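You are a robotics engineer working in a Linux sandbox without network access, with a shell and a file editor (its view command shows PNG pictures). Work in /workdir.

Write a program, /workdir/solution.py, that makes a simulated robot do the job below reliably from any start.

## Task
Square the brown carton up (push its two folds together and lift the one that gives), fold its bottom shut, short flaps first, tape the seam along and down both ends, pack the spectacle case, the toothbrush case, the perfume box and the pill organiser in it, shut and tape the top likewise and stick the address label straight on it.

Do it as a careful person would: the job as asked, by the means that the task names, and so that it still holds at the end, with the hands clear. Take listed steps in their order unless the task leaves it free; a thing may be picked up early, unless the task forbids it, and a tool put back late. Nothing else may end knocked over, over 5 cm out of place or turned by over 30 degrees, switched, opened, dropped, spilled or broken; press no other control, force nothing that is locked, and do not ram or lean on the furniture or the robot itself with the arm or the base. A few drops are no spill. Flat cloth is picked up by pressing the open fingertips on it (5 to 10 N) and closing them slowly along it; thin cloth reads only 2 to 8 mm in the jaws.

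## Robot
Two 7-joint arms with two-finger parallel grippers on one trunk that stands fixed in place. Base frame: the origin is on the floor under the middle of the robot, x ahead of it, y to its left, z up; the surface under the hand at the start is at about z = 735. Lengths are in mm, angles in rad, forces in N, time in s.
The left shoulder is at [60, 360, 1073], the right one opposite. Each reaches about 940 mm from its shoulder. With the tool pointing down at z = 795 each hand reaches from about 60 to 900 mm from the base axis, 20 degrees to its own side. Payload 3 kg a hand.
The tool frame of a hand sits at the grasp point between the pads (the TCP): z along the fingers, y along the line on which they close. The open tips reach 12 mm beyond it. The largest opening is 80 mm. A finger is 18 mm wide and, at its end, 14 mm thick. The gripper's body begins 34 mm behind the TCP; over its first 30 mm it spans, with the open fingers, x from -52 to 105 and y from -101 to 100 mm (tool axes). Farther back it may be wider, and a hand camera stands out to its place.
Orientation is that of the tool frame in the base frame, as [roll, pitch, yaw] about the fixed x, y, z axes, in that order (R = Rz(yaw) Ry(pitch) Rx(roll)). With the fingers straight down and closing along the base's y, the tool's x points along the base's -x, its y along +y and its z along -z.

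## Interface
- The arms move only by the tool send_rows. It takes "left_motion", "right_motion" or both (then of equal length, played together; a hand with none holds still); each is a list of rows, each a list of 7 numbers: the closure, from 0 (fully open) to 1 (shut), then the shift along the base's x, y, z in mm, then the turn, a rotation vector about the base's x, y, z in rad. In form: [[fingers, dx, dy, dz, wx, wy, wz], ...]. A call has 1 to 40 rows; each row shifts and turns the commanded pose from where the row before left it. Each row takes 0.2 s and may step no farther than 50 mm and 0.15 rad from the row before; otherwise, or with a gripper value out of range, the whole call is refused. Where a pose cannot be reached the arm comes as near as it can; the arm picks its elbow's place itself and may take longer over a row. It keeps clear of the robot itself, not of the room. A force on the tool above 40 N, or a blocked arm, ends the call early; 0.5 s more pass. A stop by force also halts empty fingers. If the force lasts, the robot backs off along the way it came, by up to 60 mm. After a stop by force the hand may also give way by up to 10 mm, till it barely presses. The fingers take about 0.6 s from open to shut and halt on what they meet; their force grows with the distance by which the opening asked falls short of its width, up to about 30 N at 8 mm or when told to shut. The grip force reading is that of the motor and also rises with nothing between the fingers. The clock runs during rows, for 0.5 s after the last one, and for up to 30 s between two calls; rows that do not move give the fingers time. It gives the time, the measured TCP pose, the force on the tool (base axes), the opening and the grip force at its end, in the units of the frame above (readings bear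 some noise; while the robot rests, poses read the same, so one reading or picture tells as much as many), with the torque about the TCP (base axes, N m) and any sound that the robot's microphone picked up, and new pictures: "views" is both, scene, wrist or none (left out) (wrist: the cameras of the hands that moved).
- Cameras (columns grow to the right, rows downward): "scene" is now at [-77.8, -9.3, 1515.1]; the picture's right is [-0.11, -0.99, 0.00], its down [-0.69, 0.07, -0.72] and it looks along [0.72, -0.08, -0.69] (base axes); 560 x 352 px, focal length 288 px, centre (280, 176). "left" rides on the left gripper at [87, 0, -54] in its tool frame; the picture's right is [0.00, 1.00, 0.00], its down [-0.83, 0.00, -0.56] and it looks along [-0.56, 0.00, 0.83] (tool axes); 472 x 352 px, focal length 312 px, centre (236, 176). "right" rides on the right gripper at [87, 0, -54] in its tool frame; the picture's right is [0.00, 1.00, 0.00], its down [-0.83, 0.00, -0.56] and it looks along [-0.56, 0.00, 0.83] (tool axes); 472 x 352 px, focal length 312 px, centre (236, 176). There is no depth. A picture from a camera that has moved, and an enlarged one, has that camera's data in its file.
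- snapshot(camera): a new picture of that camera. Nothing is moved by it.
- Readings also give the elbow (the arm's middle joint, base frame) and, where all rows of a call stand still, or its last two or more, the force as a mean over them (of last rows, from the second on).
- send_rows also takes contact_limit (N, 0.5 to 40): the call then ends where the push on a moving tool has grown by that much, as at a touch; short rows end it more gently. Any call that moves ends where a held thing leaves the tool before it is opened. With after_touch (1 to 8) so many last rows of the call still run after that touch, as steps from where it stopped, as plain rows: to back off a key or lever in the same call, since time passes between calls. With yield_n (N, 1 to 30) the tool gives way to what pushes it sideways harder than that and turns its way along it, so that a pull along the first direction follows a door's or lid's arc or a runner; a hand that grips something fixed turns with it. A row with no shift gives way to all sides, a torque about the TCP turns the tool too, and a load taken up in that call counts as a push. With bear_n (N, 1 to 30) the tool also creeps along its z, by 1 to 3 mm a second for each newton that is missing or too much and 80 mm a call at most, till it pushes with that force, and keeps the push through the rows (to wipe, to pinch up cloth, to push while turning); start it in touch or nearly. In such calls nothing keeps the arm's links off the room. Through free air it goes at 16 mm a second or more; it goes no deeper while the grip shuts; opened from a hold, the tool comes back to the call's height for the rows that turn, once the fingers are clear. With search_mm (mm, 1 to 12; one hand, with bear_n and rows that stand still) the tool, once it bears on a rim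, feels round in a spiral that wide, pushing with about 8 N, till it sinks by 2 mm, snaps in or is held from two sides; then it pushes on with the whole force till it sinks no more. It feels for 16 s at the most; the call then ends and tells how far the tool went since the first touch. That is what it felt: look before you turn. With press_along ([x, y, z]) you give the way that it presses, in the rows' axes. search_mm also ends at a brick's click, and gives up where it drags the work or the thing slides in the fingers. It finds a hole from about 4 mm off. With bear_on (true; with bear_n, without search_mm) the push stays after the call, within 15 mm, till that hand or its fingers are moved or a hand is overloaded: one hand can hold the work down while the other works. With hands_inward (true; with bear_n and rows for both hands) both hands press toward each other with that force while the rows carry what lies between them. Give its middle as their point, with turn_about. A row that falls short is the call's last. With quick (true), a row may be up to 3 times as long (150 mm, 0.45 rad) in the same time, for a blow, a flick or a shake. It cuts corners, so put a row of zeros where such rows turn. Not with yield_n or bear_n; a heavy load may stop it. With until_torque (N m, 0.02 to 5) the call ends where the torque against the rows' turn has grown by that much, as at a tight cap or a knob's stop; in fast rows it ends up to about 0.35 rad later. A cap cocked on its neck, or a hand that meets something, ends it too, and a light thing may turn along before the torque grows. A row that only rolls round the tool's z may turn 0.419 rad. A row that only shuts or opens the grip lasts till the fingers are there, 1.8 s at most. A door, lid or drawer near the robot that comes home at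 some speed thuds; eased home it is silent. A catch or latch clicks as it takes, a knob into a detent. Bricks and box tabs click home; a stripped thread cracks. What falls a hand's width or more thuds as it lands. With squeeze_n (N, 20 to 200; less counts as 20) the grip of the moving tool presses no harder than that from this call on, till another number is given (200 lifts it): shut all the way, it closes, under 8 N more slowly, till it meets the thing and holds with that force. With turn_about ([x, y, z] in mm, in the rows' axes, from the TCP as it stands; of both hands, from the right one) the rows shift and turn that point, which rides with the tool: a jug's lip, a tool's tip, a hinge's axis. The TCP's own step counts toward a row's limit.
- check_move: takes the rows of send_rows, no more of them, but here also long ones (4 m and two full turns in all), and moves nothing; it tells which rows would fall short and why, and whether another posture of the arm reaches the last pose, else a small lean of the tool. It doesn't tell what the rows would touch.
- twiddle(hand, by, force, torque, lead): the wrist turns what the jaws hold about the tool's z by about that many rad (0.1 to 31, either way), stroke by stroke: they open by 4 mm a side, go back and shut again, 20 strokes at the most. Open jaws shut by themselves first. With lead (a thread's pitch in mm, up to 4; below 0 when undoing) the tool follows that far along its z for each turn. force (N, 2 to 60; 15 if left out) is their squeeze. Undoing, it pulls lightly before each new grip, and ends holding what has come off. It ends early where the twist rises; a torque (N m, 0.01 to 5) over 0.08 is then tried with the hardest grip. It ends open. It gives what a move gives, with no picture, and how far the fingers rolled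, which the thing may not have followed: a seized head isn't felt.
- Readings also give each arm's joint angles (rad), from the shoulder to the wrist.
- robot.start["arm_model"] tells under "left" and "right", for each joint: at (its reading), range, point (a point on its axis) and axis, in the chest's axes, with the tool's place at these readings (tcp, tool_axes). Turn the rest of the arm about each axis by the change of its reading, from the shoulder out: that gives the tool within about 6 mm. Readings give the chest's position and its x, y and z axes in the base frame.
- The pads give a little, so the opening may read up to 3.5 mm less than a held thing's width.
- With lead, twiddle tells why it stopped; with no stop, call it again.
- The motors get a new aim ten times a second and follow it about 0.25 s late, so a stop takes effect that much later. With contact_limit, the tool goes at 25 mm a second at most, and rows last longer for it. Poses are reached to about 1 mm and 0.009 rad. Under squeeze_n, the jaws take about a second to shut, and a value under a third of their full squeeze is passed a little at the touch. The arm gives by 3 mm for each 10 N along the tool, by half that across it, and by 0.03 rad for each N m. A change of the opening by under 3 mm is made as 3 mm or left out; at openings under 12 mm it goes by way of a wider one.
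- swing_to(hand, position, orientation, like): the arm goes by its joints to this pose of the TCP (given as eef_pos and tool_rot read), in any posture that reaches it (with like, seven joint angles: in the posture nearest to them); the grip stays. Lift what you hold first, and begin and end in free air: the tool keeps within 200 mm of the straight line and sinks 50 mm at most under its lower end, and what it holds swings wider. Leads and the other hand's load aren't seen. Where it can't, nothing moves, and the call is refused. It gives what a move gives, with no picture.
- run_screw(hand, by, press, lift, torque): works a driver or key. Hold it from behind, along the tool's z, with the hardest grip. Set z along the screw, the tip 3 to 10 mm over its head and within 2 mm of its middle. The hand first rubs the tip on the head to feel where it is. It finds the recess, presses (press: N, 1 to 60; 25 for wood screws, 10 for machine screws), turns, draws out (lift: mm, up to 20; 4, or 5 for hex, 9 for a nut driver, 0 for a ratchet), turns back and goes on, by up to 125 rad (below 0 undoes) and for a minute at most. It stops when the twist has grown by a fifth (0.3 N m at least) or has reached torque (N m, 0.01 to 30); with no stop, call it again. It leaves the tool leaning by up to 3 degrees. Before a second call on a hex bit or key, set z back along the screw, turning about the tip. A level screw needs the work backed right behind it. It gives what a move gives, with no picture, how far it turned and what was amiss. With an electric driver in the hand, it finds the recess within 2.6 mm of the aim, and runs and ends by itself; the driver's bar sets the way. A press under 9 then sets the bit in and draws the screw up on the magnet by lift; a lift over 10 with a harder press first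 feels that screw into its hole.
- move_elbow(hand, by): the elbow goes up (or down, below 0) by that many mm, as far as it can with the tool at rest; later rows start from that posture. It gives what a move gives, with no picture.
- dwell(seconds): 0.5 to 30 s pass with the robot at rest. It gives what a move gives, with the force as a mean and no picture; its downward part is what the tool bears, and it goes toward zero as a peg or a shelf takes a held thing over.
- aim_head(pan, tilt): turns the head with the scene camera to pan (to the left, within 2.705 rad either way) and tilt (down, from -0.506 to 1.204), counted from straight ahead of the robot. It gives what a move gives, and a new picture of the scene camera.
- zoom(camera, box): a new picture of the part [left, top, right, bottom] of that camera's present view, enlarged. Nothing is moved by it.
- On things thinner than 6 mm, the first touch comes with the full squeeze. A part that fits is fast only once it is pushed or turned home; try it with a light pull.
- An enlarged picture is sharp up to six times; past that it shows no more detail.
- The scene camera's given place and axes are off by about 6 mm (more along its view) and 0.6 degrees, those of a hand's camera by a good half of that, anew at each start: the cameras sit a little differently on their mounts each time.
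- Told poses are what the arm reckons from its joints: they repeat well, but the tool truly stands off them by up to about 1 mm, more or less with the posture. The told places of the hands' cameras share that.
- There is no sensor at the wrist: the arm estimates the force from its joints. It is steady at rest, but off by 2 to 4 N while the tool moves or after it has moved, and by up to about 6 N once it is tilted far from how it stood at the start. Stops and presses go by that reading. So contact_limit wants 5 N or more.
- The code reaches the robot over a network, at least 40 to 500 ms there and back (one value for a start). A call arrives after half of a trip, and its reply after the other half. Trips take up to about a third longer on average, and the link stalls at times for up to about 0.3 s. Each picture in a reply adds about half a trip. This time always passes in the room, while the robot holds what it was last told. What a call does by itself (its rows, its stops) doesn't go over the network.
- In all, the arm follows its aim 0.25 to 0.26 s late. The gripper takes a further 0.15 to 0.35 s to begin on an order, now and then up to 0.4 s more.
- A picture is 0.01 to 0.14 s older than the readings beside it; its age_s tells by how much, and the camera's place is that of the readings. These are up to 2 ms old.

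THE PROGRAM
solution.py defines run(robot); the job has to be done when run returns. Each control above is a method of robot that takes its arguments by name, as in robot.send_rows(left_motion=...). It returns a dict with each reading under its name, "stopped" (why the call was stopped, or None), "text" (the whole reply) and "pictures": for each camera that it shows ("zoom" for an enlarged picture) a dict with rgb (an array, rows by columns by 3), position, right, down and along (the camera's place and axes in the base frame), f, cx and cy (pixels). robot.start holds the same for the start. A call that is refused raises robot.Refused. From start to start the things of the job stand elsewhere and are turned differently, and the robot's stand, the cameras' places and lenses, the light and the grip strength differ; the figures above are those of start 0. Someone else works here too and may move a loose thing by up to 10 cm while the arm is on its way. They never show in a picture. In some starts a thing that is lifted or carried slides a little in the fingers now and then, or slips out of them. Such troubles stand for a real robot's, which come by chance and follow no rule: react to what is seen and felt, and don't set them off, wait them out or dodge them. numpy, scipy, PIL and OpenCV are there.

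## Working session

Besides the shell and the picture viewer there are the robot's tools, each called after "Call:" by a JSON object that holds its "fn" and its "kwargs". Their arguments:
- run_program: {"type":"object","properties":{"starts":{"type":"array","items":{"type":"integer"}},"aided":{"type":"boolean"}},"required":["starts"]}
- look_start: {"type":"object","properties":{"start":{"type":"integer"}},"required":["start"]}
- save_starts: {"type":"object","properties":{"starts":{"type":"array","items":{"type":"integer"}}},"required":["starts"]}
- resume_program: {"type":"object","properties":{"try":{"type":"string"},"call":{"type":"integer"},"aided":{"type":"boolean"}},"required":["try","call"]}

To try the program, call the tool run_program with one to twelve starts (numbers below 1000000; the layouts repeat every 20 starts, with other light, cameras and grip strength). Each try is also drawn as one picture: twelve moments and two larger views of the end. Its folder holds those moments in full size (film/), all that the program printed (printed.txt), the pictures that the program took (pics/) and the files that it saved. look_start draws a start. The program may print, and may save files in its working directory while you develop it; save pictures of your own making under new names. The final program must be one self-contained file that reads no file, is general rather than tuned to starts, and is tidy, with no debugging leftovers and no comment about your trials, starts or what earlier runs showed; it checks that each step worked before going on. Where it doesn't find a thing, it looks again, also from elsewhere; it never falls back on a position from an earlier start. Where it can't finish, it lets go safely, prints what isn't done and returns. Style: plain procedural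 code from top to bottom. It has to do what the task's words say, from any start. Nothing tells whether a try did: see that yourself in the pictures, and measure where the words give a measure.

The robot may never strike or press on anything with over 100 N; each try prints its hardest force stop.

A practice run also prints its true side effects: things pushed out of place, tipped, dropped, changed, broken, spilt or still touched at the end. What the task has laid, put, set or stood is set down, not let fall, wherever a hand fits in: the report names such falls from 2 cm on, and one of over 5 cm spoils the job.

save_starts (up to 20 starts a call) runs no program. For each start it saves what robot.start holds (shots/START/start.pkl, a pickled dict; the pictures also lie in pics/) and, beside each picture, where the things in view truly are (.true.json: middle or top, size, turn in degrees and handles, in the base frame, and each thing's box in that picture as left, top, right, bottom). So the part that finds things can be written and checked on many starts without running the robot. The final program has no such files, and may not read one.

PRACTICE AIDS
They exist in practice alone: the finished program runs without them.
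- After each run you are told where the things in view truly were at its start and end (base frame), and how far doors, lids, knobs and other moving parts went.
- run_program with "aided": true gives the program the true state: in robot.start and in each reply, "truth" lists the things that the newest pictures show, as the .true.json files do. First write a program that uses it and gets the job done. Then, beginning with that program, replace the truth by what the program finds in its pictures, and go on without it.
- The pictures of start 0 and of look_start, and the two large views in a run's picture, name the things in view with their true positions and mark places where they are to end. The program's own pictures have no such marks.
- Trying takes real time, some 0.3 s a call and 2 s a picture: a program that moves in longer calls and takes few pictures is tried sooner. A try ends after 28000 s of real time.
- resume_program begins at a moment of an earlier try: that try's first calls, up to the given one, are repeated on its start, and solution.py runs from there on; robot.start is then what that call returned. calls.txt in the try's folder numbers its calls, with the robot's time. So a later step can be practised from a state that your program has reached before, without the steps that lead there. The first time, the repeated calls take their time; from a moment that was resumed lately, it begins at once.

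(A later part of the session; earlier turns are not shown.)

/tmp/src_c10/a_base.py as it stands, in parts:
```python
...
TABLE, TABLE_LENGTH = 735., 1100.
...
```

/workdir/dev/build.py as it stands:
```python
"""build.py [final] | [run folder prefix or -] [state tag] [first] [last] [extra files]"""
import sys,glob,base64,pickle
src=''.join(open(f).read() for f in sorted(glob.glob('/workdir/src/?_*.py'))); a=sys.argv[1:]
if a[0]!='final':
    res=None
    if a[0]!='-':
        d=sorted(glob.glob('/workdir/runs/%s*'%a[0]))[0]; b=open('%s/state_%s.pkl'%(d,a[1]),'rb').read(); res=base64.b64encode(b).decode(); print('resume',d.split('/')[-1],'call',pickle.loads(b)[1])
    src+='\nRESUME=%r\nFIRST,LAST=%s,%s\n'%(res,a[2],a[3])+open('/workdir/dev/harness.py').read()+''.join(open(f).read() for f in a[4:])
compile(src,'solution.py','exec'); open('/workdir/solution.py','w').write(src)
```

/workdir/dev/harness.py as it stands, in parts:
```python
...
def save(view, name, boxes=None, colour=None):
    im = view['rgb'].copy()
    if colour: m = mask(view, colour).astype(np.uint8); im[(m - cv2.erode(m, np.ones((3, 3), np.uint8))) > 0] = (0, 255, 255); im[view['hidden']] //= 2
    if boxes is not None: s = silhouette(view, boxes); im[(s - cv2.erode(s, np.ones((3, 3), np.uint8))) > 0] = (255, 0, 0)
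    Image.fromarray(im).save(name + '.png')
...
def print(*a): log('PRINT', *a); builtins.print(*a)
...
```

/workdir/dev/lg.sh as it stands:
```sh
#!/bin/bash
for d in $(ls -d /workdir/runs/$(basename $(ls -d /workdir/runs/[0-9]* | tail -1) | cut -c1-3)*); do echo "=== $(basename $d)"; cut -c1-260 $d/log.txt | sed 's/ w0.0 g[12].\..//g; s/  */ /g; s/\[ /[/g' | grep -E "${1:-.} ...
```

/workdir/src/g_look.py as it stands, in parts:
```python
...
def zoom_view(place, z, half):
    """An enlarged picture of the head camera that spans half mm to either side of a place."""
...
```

Call:
{"fn": "run_program", "kwargs": {"starts": [55,40,44,45,47,48], "aided": true}}

```text
start 55: the program ran to its end; ended at 1049 s after 535 calls; force stops 0; side effects: none; picture: runs/091_start55/film.png
truly, at the start (base frame, mm): spectacle case middle [770.0, 271.0, 752.0], turned 172.0 degrees; brown carton inside top [699.0, -43.0, 823.0], turned -85.0 degrees; toothbrush case middle [809.0, -458.0, 748.0], turned -89.0 degrees; perfume box middle [840.0, 164.0, 753.0], turned 66.0 degrees; pill organiser middle [714.0, -547.0, 746.0], turned -65.0 degrees; address label middle [947.0, 223.0, 810.0], turned -72.0 degrees; brown carton back bottom flap middle [665.0, -216.0, 747.0], turned to 0.0 degrees (shut 90.0, open 0.0); brown carton back wall middle [759.0, -208.0, 747.0], turned to 178.0 degrees (shut 90.0, open 0.0); brown carton front bottom flap middle [650.0, -47.0, 737.0], turned to 0.0 degrees (shut 90.0, open 0.0); brown carton left bottom flap middle [651.0, -12.0, 744.0], turned to 0.0 degrees (shut 90.0, open 0.0); brown carton back top flap middle [852.0, -200.0, 747.0], turned to 0.0 degrees (shut 90.0, open 0.0); brown carton left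 wall middle [741.0, -4.0, 744.0], turned to 2.0 degrees (shut 90.0, open 0.0); brown carton front top flap middle [837.0, -31.0, 737.0], turned to 0.0 degrees (shut 90.0, open 0.0)
truly, at the end (base frame, mm): brown carton middle [790.0, -14.0, 787.0], turned -53.0 degrees; address label middle [684.0, -92.0, 840.0], turned -142.0 degrees
truly, parts that move: brown carton back bottom flap turns from 90 (shut) to 0 (open) degrees: 0 at the start, -1.1 to 90.3 on the way, 90 at the end; brown carton back wall turns from 90 (shut) to 0 (open) degrees: 178 at the start, 51.1 to 178 on the way, 90.2 at the end; brown carton front bottom flap turns from 90 (shut) to 0 (open) degrees: 0 at the start, -1.5 to 90.3 on the way, 90 at the end; brown carton left bottom flap turns from 90 (shut) to 0 (open) degrees: 0 at the start, 0 to 97.7 on the way, 89.7 at the end; brown carton back top flap turns from 90 (shut) to 0 (open) degrees: 0 at the start, -70.5 to 90.3 on the way, 90.2 at the end; brown carton left wall turns from 90 (shut) to 0 (open) degrees: 2 at the start, 2 to 128.9 on the way, 89.8 at the end; brown carton front top flap turns from 90 (shut) to 0 (open) degrees: 0 at the start, -65.3 to 90.3 on the way, 90.2 at the end; brown carton left top flap turns from 90 (shut) to 0 (open) degrees: 0 at the start, 0 to 95.5 on the way, 89.9 at the end

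start 40: the program ran to its end; ended at 1019 s after 529 calls; force stops 0; side effects: none; picture: runs/091_start40/film.png
truly, at the start (base frame, mm): brown carton middle [703.0, -30.0, 737.0], turned -99.0 degrees; spectacle case middle [616.0, 215.0, 752.0], turned -89.0 degrees; brown carton inside top [659.0, -24.0, 823.0], turned -99.0 degrees; toothbrush case middle [669.0, -424.0, 748.0], turned -88.0 degrees; perfume box middle [706.0, 298.0, 753.0], turned -166.0 degrees; pill organiser middle [606.0, -430.0, 746.0], turned 81.0 degrees; address label middle [848.0, 165.0, 810.0], turned -89.0 degrees; brown carton back bottom flap middle [585.0, -184.0, 747.0], turned to 0.0 degrees (shut 90.0, open 0.0); brown carton back wall middle [678.0, -198.0, 747.0], turned to 178.0 degrees (shut 90.0, open 0.0); brown carton back top flap middle [770.0, -212.0, 747.0], turned to 0.0 degrees (shut 90.0, open 0.0); brown carton left bottom flap middle [619.0, 18.0, 744.0], turned to 0.0 degrees (shut 90.0, open 0.0); brown carton front bottom flap middle [610.0, -16.0, 737.0], turned to 0.0 degrees (shut 90.0, open 0.0); brown carton left wall middle [708.0, 4.0, 744.0], turned to 2.0 degrees (shut 90.0, open 0.0); brown carton front top flap middle [796.0, -44.0, 737.0], turned to 0.0 degrees (shut 90.0, open 0.0); label feeder middle [874.0, 165.0, 772.0], turned -89.0 degrees; brown carton left top flap middle [797.0, -9.0, 744.0], turned to 0.0 degrees (shut 90.0, open 0.0)
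truly, at the end (base frame, mm): brown carton middle [759.0, -51.0, 787.0], turned -56.0 degrees; address label middle [650.0, -125.0, 840.0], turned -146.0 degrees
truly, parts that move: brown carton back bottom flap turns from 90 (shut) to 0 (open) degrees: 0 at the start, -0.5 to 90.3 on the way, 90 at the end; brown carton back wall turns from 90 (shut) to 0 (open) degrees: 178 at the start, 50.7 to 178 on the way, 90.2 at the end; brown carton back top flap turns from 90 (shut) to 0 (open) degrees: 0 at the start, -69.7 to 90.3 on the way, 90.2 at the end; brown carton left bottom flap turns from 90 (shut) to 0 (open) degrees: 0 at the start, 0 to 97 on the way, 89.7 at the end; brown carton front bottom flap turns from 90 (shut) to 0 (open) degrees: 0 at the start, -1.5 to 90.3 on the way, 90 at the end; brown carton left wall turns from 90 (shut) to 0 (open) degrees: 2 at the start, 2 to 129.3 on the way, 89.8 at the end; brown carton front top flap turns from 90 (shut) to 0 (open) degrees: 0 at the start, -69.9 to 90.3 on the way, 90.2 at the end; brown carton left top flap turns from 90 (shut) to 0 (open) degrees: 0 at the start, 0 to 95.5 on the way, 89.9 at the end
Trying again, because something is in the way of the fingers

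start 44: the program ran to its end; ended at 882 s after 484 calls; force stops 0; side effects: none; picture: runs/091_start44/film.png
truly, at the start (base frame, mm): brown carton middle [705.0, 61.0, 737.0], turned -91.0 degrees; spectacle case middle [610.0, 357.0, 752.0], turned -79.0 degrees; brown carton inside top [660.0, 62.0, 823.0], turned -91.0 degrees; toothbrush case middle [692.0, -372.0, 748.0], turned -92.0 degrees; perfume box middle [723.0, 288.0, 753.0], turned -150.0 degrees; pill organiser middle [628.0, -419.0, 746.0], turned -95.0 degrees; address label middle [882.0, 314.0, 810.0], turned -84.0 degrees; brown carton back bottom flap middle [607.0, -107.0, 747.0], turned to 0.0 degrees (shut 90.0, open 0.0); brown carton back wall middle [701.0, -109.0, 747.0], turned to 178.0 degrees (shut 90.0, open 0.0); brown carton front bottom flap middle [611.0, 63.0, 737.0], turned to 0.0 degrees (shut 90.0, open 0.0); brown carton left bottom flap middle [616.0, 98.0, 744.0], turned to 0.0 degrees (shut 90.0, open 0.0); brown carton back top flap middle [795.0, -111.0, 747.0], turned to 0.0 degrees (shut 90.0, open 0.0); brown carton left wall middle [706.0, 96.0, 744.0], turned to 2.0 degrees (shut 90.0, open 0.0); brown carton front top flap middle [799.0, 59.0, 737.0], turned to 0.0 degrees (shut 90.0, open 0.0); brown carton left top flap middle [796.0, 94.0, 744.0], turned to 0.0 degrees (shut 90.0, open 0.0)
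truly, at the end (base frame, mm): brown carton middle [756.0, 17.0, 787.0], turned -50.0 degrees; address label middle [655.0, -68.0, 840.0], turned -140.0 degrees
truly, parts that move: brown carton back bottom flap turns from 90 (shut) to 0 (open) degrees: 0 at the start, -0.7 to 90.3 on the way, 90 at the end; brown carton back wall turns from 90 (shut) to 0 (open) degrees: 178 at the start, 51.1 to 178 on the way, 90.2 at the end; brown carton front bottom flap turns from 90 (shut) to 0 (open) degrees: 0 at the start, -1.5 to 90.3 on the way, 90 at the end; brown carton left bottom flap turns from 90 (shut) to 0 (open) degrees: 0 at the start, 0 to 97 on the way, 89.7 at the end; brown carton back top flap turns from 90 (shut) to 0 (open) degrees: 0 at the start, -68.5 to 90.3 on the way, 90.2 at the end; brown carton left wall turns from 90 (shut) to 0 (open) degrees: 2 at the start, 2 to 128.9 on the way, 89.8 at the end; brown carton front top flap turns from 90 (shut) to 0 (open) degrees: 0 at the start, -66.8 to 90.3 on the way, 90.2 at the end; brown carton left top flap turns from 90 (shut) to 0 (open) degrees: 0 at the start, -0.3 to 94.1 on the way, 89.9 at the end

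start 45: the program ran to its end; ended at 1059 s after 536 calls; force stops 0; side effects: none; picture: runs/091_start45/film.png
truly, at the start (base frame, mm): brown carton middle [659.0, 58.0, 737.0], turned -89.0 degrees; spectacle case middle [626.0, 357.0, 752.0], turned -88.0 degrees; brown carton inside top [614.0, 57.0, 823.0], turned -89.0 degrees; toothbrush case middle [686.0, -412.0, 748.0], turned 80.0 degrees; perfume box middle [719.0, 303.0, 753.0], turned -91.0 degrees; pill organiser middle [605.0, -299.0, 746.0], turned -81.0 degrees; address label middle [820.0, 357.0, 810.0], turned -109.0 degrees; brown carton back wall middle [663.0, -111.0, 747.0], turned to 178.0 degrees (shut 90.0, open 0.0); brown carton back bottom flap middle [569.0, -114.0, 747.0], turned to 0.0 degrees (shut 90.0, open 0.0); brown carton back top flap middle [756.0, -109.0, 747.0], turned to 0.0 degrees (shut 90.0, open 0.0); brown carton left bottom flap middle [568.0, 92.0, 744.0], turned to 0.0 degrees (shut 90.0, open 0.0); brown carton left wall middle [658.0, 93.0, 744.0], turned to 2.0 degrees (shut 90.0, open 0.0); brown carton front bottom flap middle [565.0, 56.0, 737.0], turned to 0.0 degrees (shut 90.0, open 0.0); brown carton left top flap middle [748.0, 95.0, 744.0], turned to 0.0 degrees (shut 90.0, open 0.0); brown carton front top flap middle [753.0, 60.0, 737.0], turned to 0.0 degrees (shut 90.0, open 0.0); label feeder middle [844.0, 349.0, 772.0], turned -109.0 degrees
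truly, at the end (base frame, mm): brown carton middle [756.0, 22.0, 787.0], turned -50.0 degrees; address label middle [656.0, -62.0, 840.0], turned -140.0 degrees
truly, parts that move: brown carton back wall turns from 90 (shut) to 0 (open) degrees: 178 at the start, 50.4 to 178 on the way, 90.2 at the end; brown carton back bottom flap turns from 90 (shut) to 0 (open) degrees: 0 at the start, -0.4 to 90.3 on the way, 90 at the end; brown carton back top flap turns from 90 (shut) to 0 (open) degrees: 0 at the start, -68.4 to 90.3 on the way, 90.2 at the end; brown carton left bottom flap turns from 90 (shut) to 0 (open) degrees: 0 at the start, 0 to 97.9 on the way, 89.7 at the end; brown carton left wall turns from 90 (shut) to 0 (open) degrees: 2 at the start, 2 to 129.6 on the way, 89.8 at the end; brown carton front bottom flap turns from 90 (shut) to 0 (open) degrees: 0 at the start, -1.4 to 90.3 on the way, 90 at the end; brown carton left top flap turns from 90 (shut) to 0 (open) degrees: 0 at the start, -0.5 to 95.3 on the way, 89.9 at the end; brown carton front top flap turns from 90 (shut) to 0 (open) degrees: 0 at the start, -67.9 to 90.3 on the way, 90.2 at the end

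start 47: the program ran to its end; ended at 965 s after 517 calls; force stops 0; side effects: none; picture: runs/091_start47/film.png
truly, at the start (base frame, mm): brown carton middle [737.0, -47.0, 737.0], turned -90.0 degrees; spectacle case middle [641.0, 293.0, 752.0], turned -9.0 degrees; brown carton inside top [692.0, -47.0, 823.0], turned -90.0 degrees; toothbrush case middle [705.0, -534.0, 748.0], turned -80.0 degrees; perfume box middle [734.0, 127.0, 753.0], turned 114.0 degrees; pill organiser middle [622.0, -515.0, 746.0], turned -107.0 degrees; address label middle [837.0, 213.0, 810.0], turned -90.0 degrees; brown carton back bottom flap middle [643.0, -217.0, 747.0], turned to 0.0 degrees (shut 90.0, open 0.0); brown carton right bottom flap middle [647.0, -252.0, 740.0], turned to -0.0 degrees (shut 90.0, open 0.0); brown carton left bottom flap middle [647.0, -12.0, 744.0], turned to 0.0 degrees (shut 90.0, open 0.0); brown carton front bottom flap middle [643.0, -47.0, 737.0], turned to 0.0 degrees (shut 90.0, open 0.0); brown carton left wall middle [737.0, -12.0, 744.0], turned to 2.0 degrees (shut 90.0, open 0.0); brown carton back wall middle [737.0, -217.0, 747.0], turned to 178.0 degrees (shut 90.0, open 0.0); label feeder middle [863.0, 213.0, 772.0], turned -90.0 degrees; brown carton left top flap middle [827.0, -12.0, 744.0], turned to 0.0 degrees (shut 90.0, open 0.0)
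truly, at the end (base frame, mm): brown carton middle [760.0, -52.0, 787.0], turned -56.0 degrees; address label middle [650.0, -126.0, 840.0], turned -146.0 degrees
truly, parts that move: brown carton back bottom flap turns from 90 (shut) to 0 (open) degrees: 0 at the start, -1 to 90.3 on the way, 90 at the end; brown carton right bottom flap turns from 90 (shut) to 0 (open) degrees: -0 at the start, -0 to 92.7 on the way, 89.7 at the end; brown carton left bottom flap turns from 90 (shut) to 0 (open) degrees: 0 at the start, 0 to 99 on the way, 89.7 at the end; brown carton front bottom flap turns from 90 (shut) to 0 (open) degrees: 0 at the start, -0.7 to 90.3 on the way, 90 at the end; brown carton left wall turns from 90 (shut) to 0 (open) degrees: 2 at the start, 2 to 115.1 on the way, 89.8 at the end; brown carton back wall turns from 90 (shut) to 0 (open) degrees: 178 at the start, 64.9 to 178 on the way, 90.2 at the end; brown carton left top flap turns from 90 (shut) to 0 (open) degrees: 0 at the start, 0 to 95 on the way, 89.9 at the end; brown carton front top flap turns from 90 (shut) to 0 (open) degrees: 0 at the start, -66.8 to 90.3 on the way, 90.2 at the end

start 48: the program ran to its end; ended at 984 s after 549 calls; force stops 0; side effects: none; picture: runs/091_start48/film.png
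truly, at the start (base frame, mm): brown carton middle [750.0, -22.0, 737.0], turned -89.0 degrees; spectacle case middle [754.0, 335.0, 752.0], turned -20.0 degrees; brown carton inside top [706.0, -23.0, 823.0], turned -89.0 degrees; toothbrush case middle [756.0, -414.0, 748.0], turned -89.0 degrees; perfume box middle [745.0, 177.0, 753.0], turned -102.0 degrees; pill organiser middle [652.0, -378.0, 746.0], turned -102.0 degrees; address label middle [908.0, 299.0, 810.0], turned -73.0 degrees; brown carton back bottom flap middle [660.0, -194.0, 747.0], turned to 0.0 degrees (shut 90.0, open 0.0); brown carton right bottom flap middle [665.0, -229.0, 740.0], turned to -0.0 degrees (shut 90.0, open 0.0); brown carton front bottom flap middle [656.0, -24.0, 737.0], turned to 0.0 degrees (shut 90.0, open 0.0); brown carton left bottom flap middle [659.0, 11.0, 744.0], turned to 0.0 degrees (shut 90.0, open 0.0); brown carton back wall middle [754.0, -191.0, 747.0], turned to 178.0 degrees (shut 90.0, open 0.0); brown carton left wall middle [749.0, 13.0, 744.0], turned to 2.0 degrees (shut 90.0, open 0.0); brown carton back top flap middle [848.0, -189.0, 747.0], turned to 0.0 degrees (shut 90.0, open 0.0); brown carton left top flap middle [839.0, 16.0, 744.0], turned to 0.0 degrees (shut 90.0, open 0.0)
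truly, at the end (base frame, mm): brown carton middle [763.0, -38.0, 787.0], turned -57.0 degrees; address label middle [655.0, -111.0, 840.0], turned -147.0 degrees
truly, parts that move: brown carton back bottom flap turns from 90 (shut) to 0 (open) degrees: 0 at the start, -0.4 to 90.3 on the way, 90 at the end; brown carton right bottom flap turns from 90 (shut) to 0 (open) degrees: -0 at the start, -0 to 93.4 on the way, 89.7 at the end; brown carton front bottom flap turns from 90 (shut) to 0 (open) degrees: 0 at the start, -1.4 to 90.3 on the way, 90 at the end; brown carton left bottom flap turns from 90 (shut) to 0 (open) degrees: 0 at the start, 0 to 96.6 on the way, 89.7 at the end; brown carton back wall turns from 90 (shut) to 0 (open) degrees: 178 at the start, 51 to 178 on the way, 90.1 at the end; brown carton left wall turns from 90 (shut) to 0 (open) degrees: 2 at the start, 2 to 129 on the way, 89.9 at the end; brown carton back top flap turns from 90 (shut) to 0 (open) degrees: 0 at the start, -69 to 90.3 on the way, 90.2 at the end; brown carton left top flap turns from 90 (shut) to 0 (open) degrees: 0 at the start, 0 to 94.6 on the way, 89.9 at the end
```

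```bash
cd /workdir; dev/lg.sh 'FAIL|PRINT|taped|heard|mark 16|label on|thud'; tail -5 runs/091_start40/printed.txt; ls runs/091_start40 | grep -v '^f[0-9]' | head -40
```

```text
=== 091_start40
[207] taped True 0.22
[286] PRINT Trying again, because something is in the way of the fingers
[449] taped True 0.32
[449] ## lay the label on
[475] label on [646.5 -124.9 124.2] err [-2.5 0.1 0.2] [0.92, 1.0] 0 [839.0, 840.0]
[477] label on [646.5 -124.9 124.2] err [-2.5 0.1 0.2] [0.91, 1.0] 0 [839.0, 840.0]
[529] label on [647.9 -124.6 124.4] err [-2.1 0.4 0.4] [0.91, 1.0] 0 [840.0, 840.0]
[529] == mark 16 t=1018
=== 091_start44
[177] taped True [84, 83, 83, 81, 80, 80, 81, 79, 80, 79, 79, 78, 80, 80, 79, 79, 78, 78, 78, 77, 76, 76, 77, 54, 55, 57, 61, 21, 19, 24, 29]
[404] taped True 0.37
[404] ## lay the label on
[430] label on [652. -67.8 129.4] err [-3. 0.2 -0.6] [0.91, 1.0] 0 [839.0, 840.0]
[432] label on [651.9 -68.1 129.5] err [-3.1 -0.1 -0.5] [0.91, 1.0] 0 [839.0, 840.0]
[484] label on [652.1 -68. 129.4] err [-2.9 -0. -0.6] [0.93, 1.0] 0 [840.0, 840.0]
[484] == mark 16 t=881
=== 091_start45
[208] taped True [81, 81, 78, 80, 80, 80, 78, 78, 76, 77, 76, 77, 79, 80, 76, 77, 76, 76, 76, 75, 76, 76, 78, 62, 61, 57, 58, 18, 19, 21, 23]
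[456] taped True 0.36
[456] ## lay the label on
[482] label on [653.2 -61.3 130.1] err [-2.8 0.7 0.1] [0.91, 1.0] 0 [839.0, 840.0]
[484] label on [653.2 -61.3 130.1] err [-2.8 0.7 0.1] [0.92, 1.0] 0 [839.0, 840.0]
[536] label on [653.3 -61.3 130.1] err [-2.7 0.7 0.1] [0.92, 1.0] 0 [840.0, 840.0]
[536] == mark 16 t=1058
=== 091_start47
[209] taped True [88, 89, 86, 86, 85, 85, 85, 84, 83, 81, 82, 82, 83, 80, 80, 80, 78, 79, 77, 78, 80, 80, 76, 48, 54, 55, 53, 19, 26, 30, 37]
[437] taped True 0.24
[437] ## lay the label on
[463] label on [645.7 -126.9 124. ] err [-4.3 -0.9 0. ] [0.92, 1.0] 0 [840.0, 840.0]
[465] label on [645.7 -127. 124. ] err [-4.3 -1. 0. ] [0.88, 1.0] 0 [840.0, 840.0]
[517] label on [645.7 -126.9 124. ] err [-4.3 -0.9 -0. ] [0.9, 1.0] 0 [840.0, 840.0]
[517] == mark 16 t=964
=== 091_start48
[226] taped True [84, 82, 82, 85, 83, 84, 79, 80, 83, 82, 79, 80, 81, 81, 82, 81, 79, 76, 77, 74, 77, 75, 78, 61, 59, 57, 57, 23, 19, 24, 26]
[469] taped True 0.36
[469] ## lay the label on
[495] label on [652.6 -110.8 122.5] err [-1.4 0.2 -0.5] [0.93, 1.0] 0 [839.0, 841.0]
[497] label on [652.6 -110.8 122.4] err [-1.4 0.2 -0.6] [0.92, 1.0] 0 [839.0, 841.0]
[549] label on [653. -110.7 122.6] err [-2. 0.3 -0.4] [0.91, 1.0] 0 [840.0, 840.0]
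[549] == mark 16 t=983
=== 091_start55
[209] taped True 0.28
[455] taped True 0.54
[455] ## lay the label on
[481] label on [682.4 -92.7 127.5] err [-1.6 -0.7 -0.5] [0.92, 1.0] 0 [839.0, 841.0]
[483] label on [682.4 -92.7 127.4] err [-1.6 -0.7 -0.6] [0.88, 1.0] 0 [839.0, 841.0]
[535] label on [682.7 -92.5 127.5] err [-1.3 -0.5 -0.5] [0.93, 1.0] 0 [840.0, 840.0]
[535] == mark 16 t=1047
Trying again, because something is in the way of the fingers
calls.txt
film
film.png
in257.png
in279.png
in319.png
in341.png
log.txt
pics
printed.txt
solution.py
state_1.pkl
state_10.pkl
state_11.pkl
state_12.pkl
state_13.pkl
state_14.pkl
state_15.pkl
state_16.pkl
state_2.pkl
state_3.pkl
state_4.pkl
state_5.pkl
state_6.pkl
state_7.pkl
state_8.pkl
state_9.pkl
```

View /workdir/runs/091_start40/film.png

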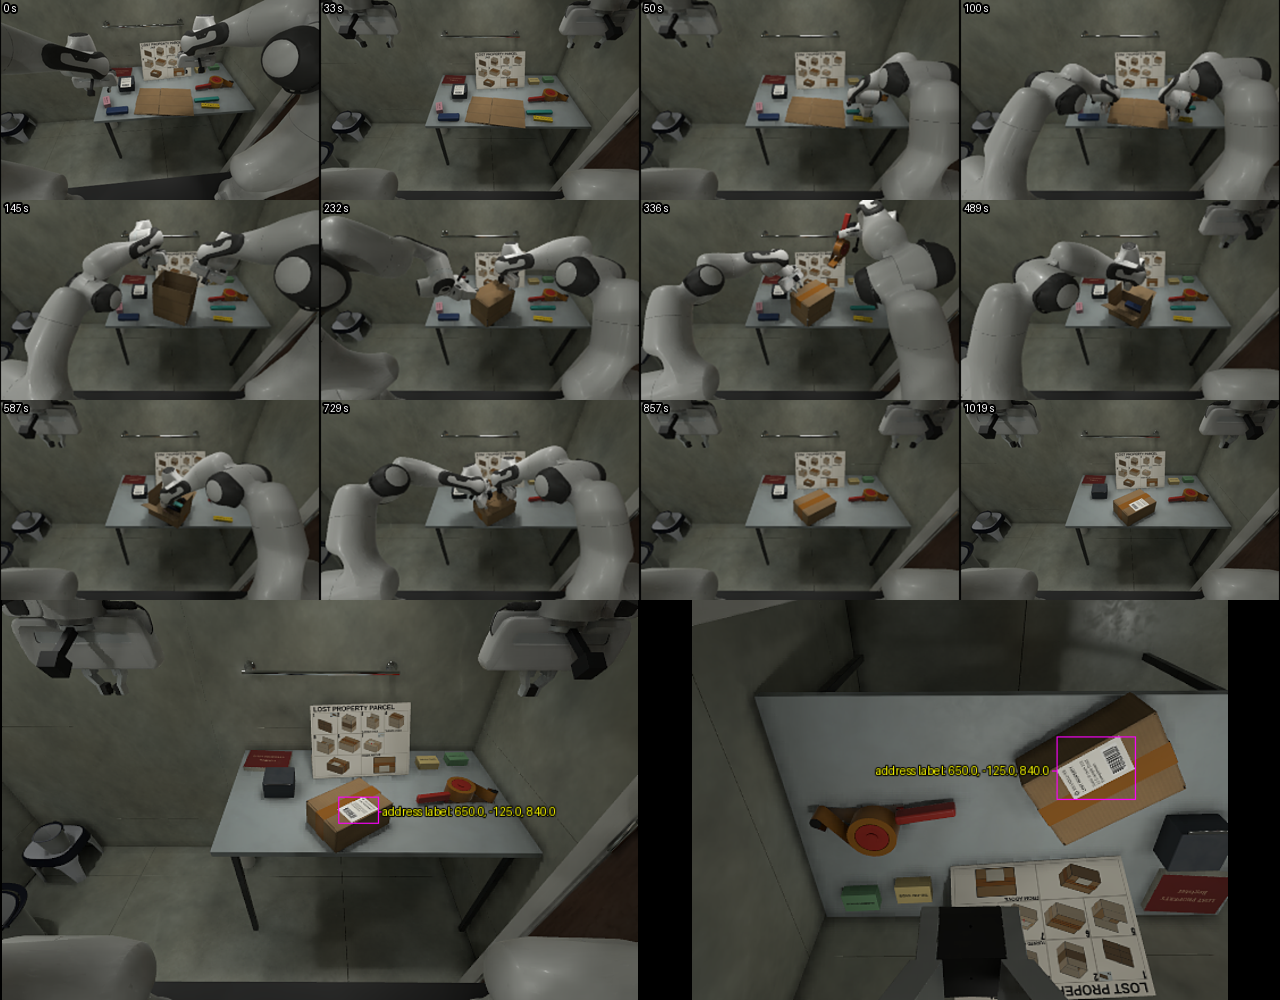

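```bash
cd /workdir; sed -n '/^\[279\]/,/^\[300\]/p' runs/091_start40/log.txt | cut -c1-220; ls *.png /tmp/*.png 2>/dev/null | head -40; ls runs/091_start40/film; ls -d runs/00[1-9]*
```

```text
[279] inside perfume box 0.62
[279] == mark 10 t=532
[279] ## pack the toothbrush case
[280] carton [670.  -66.1  55.3 -60.1   0.4 -59.9   0.9  -1. ] err [-1.1  1.4 -0.7] [0.93] 
[284] toothbrush case ('right',) [ 712.7 -462.9   91. ] err [-1.3  1.1 -0. ] [0.77, 0.77]
[286]    send_rows stopped in row 9 (right hand): touch
[286] PRINT Trying again, because something is in the way of the fingers
[292] carton [670.1 -66.2  55.3 -60.    0.3 -59.9   1.3  -0.9] err [-1.   1.3 -0.7] [0.94] 
[296] toothbrush case ('right',) [ 668.6 -526.9   90.6] err [-0.4  2.1 -0.4] [0.98, 0.98]
[300] toothbrush case ('right',) [ 667.4 -527.3   90.4] err [-1.6  1.7 -0.6] [0.77, 0.77]
/tmp/a.png
/tmp/a1.png
/tmp/a2.png
/tmp/a3.png
/tmp/a4.png
/tmp/a5.png
/tmp/a6.png
/tmp/a7.png
/tmp/a8.png
/tmp/tl.png
/tmp/walls.png
/tmp/wleft.png
/tmp/wright.png
/tmp/x.png
m.png
00_0s.png
01_33s.png
02_50s.png
03_100s.png
04_145s.png
05_232s.png
06_336s.png
07_489s.png
08_587s.png
09_729s.png
10_857s.png
11_1019s.png
runs/002_start1
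runs/003_start16
runs/004_start16
runs/005_start16
runs/006_start16
runs/007_start16
runs/008_start16
runs/009_start16
```

```bash
cd /workdir; ls runs/002_start1/pics | head -20; ls runs/003_start16/pics | head
```

```text
000_scene.pngls: cannot access 'runs/003_start16/pics': No such file or directory
```

```bash
cd /workdir; cat > dev/c1.py <<'E'

def extra_step():
    v = zoom_view((1010, -60), TABLE + 120, 270); save(v, 'card')
E
python3 dev/build.py - - 0 1 dev/c1.py
```

```text
(no output)
```

Call:
{"fn": "run_program", "kwargs": {"starts": [40], "aided": true}}

```text
start 40: the program ran to its end; ended at 38 s after 37 calls; force stops 0; side effects: none; picture: runs/092_start40/film.png
truly, at the start (base frame, mm): brown carton middle [703.0, -30.0, 737.0], turned -99.0 degrees; spectacle case middle [616.0, 215.0, 752.0], turned -89.0 degrees; brown carton inside top [659.0, -24.0, 823.0], turned -99.0 degrees; toothbrush case middle [669.0, -424.0, 748.0], turned -88.0 degrees; perfume box middle [706.0, 298.0, 753.0], turned -166.0 degrees; pill organiser middle [606.0, -430.0, 746.0], turned 81.0 degrees; address label middle [848.0, 165.0, 810.0], turned -89.0 degrees; brown carton back bottom flap middle [585.0, -184.0, 747.0], turned to 0.0 degrees (shut 90.0, open 0.0); brown carton back wall middle [678.0, -198.0, 747.0], turned to 178.0 degrees (shut 90.0, open 0.0); brown carton back top flap middle [770.0, -212.0, 747.0], turned to 0.0 degrees (shut 90.0, open 0.0); brown carton left bottom flap middle [619.0, 18.0, 744.0], turned to 0.0 degrees (shut 90.0, open 0.0); brown carton front bottom flap middle [610.0, -16.0, 737.0], turned to 0.0 degrees (shut 90.0, open 0.0); brown carton left wall middle [708.0, 4.0, 744.0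], turned to 2.0 degrees (shut 90.0, open 0.0); brown carton front top flap middle [796.0, -44.0, 737.0], turned to 0.0 degrees (shut 90.0, open 0.0); label feeder middle [874.0, 165.0, 772.0], turned -89.0 degrees; brown carton left top flap middle [797.0, -9.0, 744.0], turned to 0.0 degrees (shut 90.0, open 0.0)
truly, at the end (base frame, mm): spectacle case middle [616.0, 215.0, 752.0], turned -89.0 degrees; brown carton inside top [659.0, -24.0, 823.0], turned -99.0 degrees; toothbrush case middle [669.0, -424.0, 748.0], turned -88.0 degrees; perfume box middle [706.0, 298.0, 753.0], turned -166.0 degrees; pill organiser middle [606.0, -430.0, 746.0], turned 81.0 degrees; address label middle [848.0, 165.0, 810.0], turned -89.0 degrees
truly, parts that move: brown carton back bottom flap turns from 90 (shut) to 0 (open) degrees: 0 at the start, 0 to 0 on the way, 0 at the end; brown carton back wall turns from 90 (shut) to 0 (open) degrees: 178 at the start, 178 to 178 on the way, 178 at the end; brown carton back top flap turns from 90 (shut) to 0 (open) degrees: 0 at the start, 0 to 0 on the way, 0 at the end; brown carton left bottom flap turns from 90 (shut) to 0 (open) degrees: 0 at the start, 0 to 0 on the way, 0 at the end; brown carton front bottom flap turns from 90 (shut) to 0 (open) degrees: 0 at the start, 0 to 0 on the way, 0 at the end; brown carton left wall turns from 90 (shut) to 0 (open) degrees: 2 at the start, 2 to 2 on the way, 2 at the end; brown carton front top flap turns from 90 (shut) to 0 (open) degrees: 0 at the start, 0 to 0 on the way, 0 at the end; brown carton left top flap turns from 90 (shut) to 0 (open) degrees: 0 at the start, 0 to 0 on the way, 0 at the end
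```

```bash
cd /workdir; python3 -c "
from PIL import Image
im=Image.open('runs/092_start40/card.png'); print(im.size); im.resize((im.width*2,im.height*2),Image.LANCZOS).save('m.png')"
```

```text
(560, 352)
```

View /workdir/m.png

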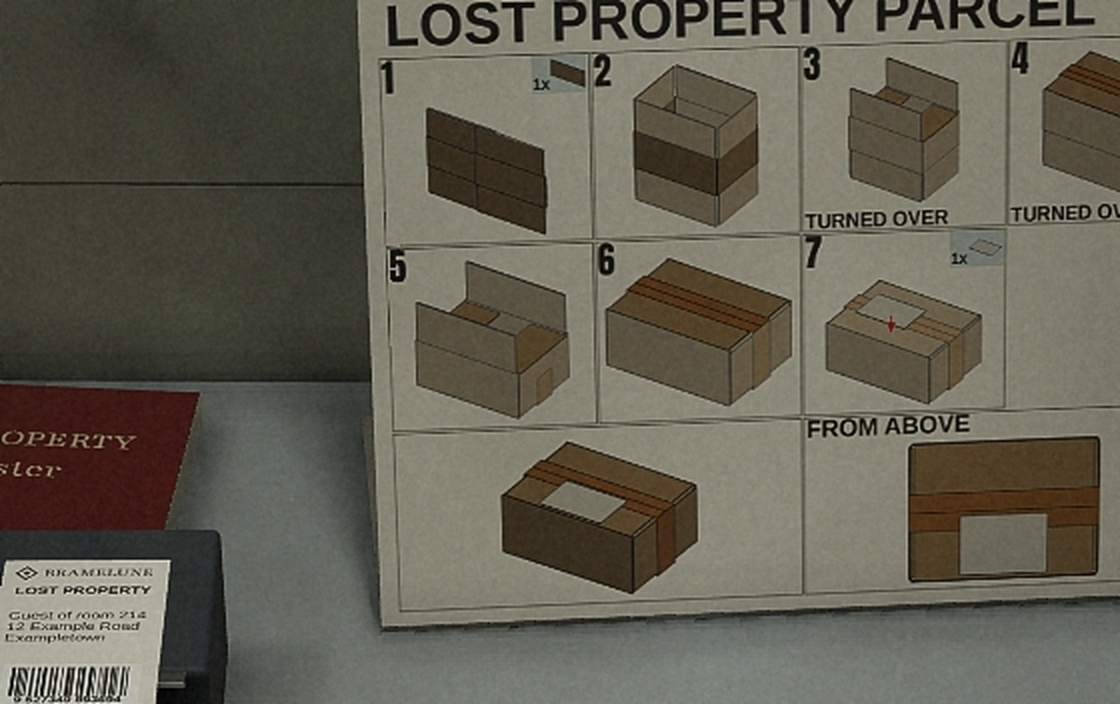

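```bash
cd /workdir; python3 dev/build.py - - 0 16; rm -rf runs/0[0-7]*/f[0-9]*.p* 
```

```text
(no output)
```

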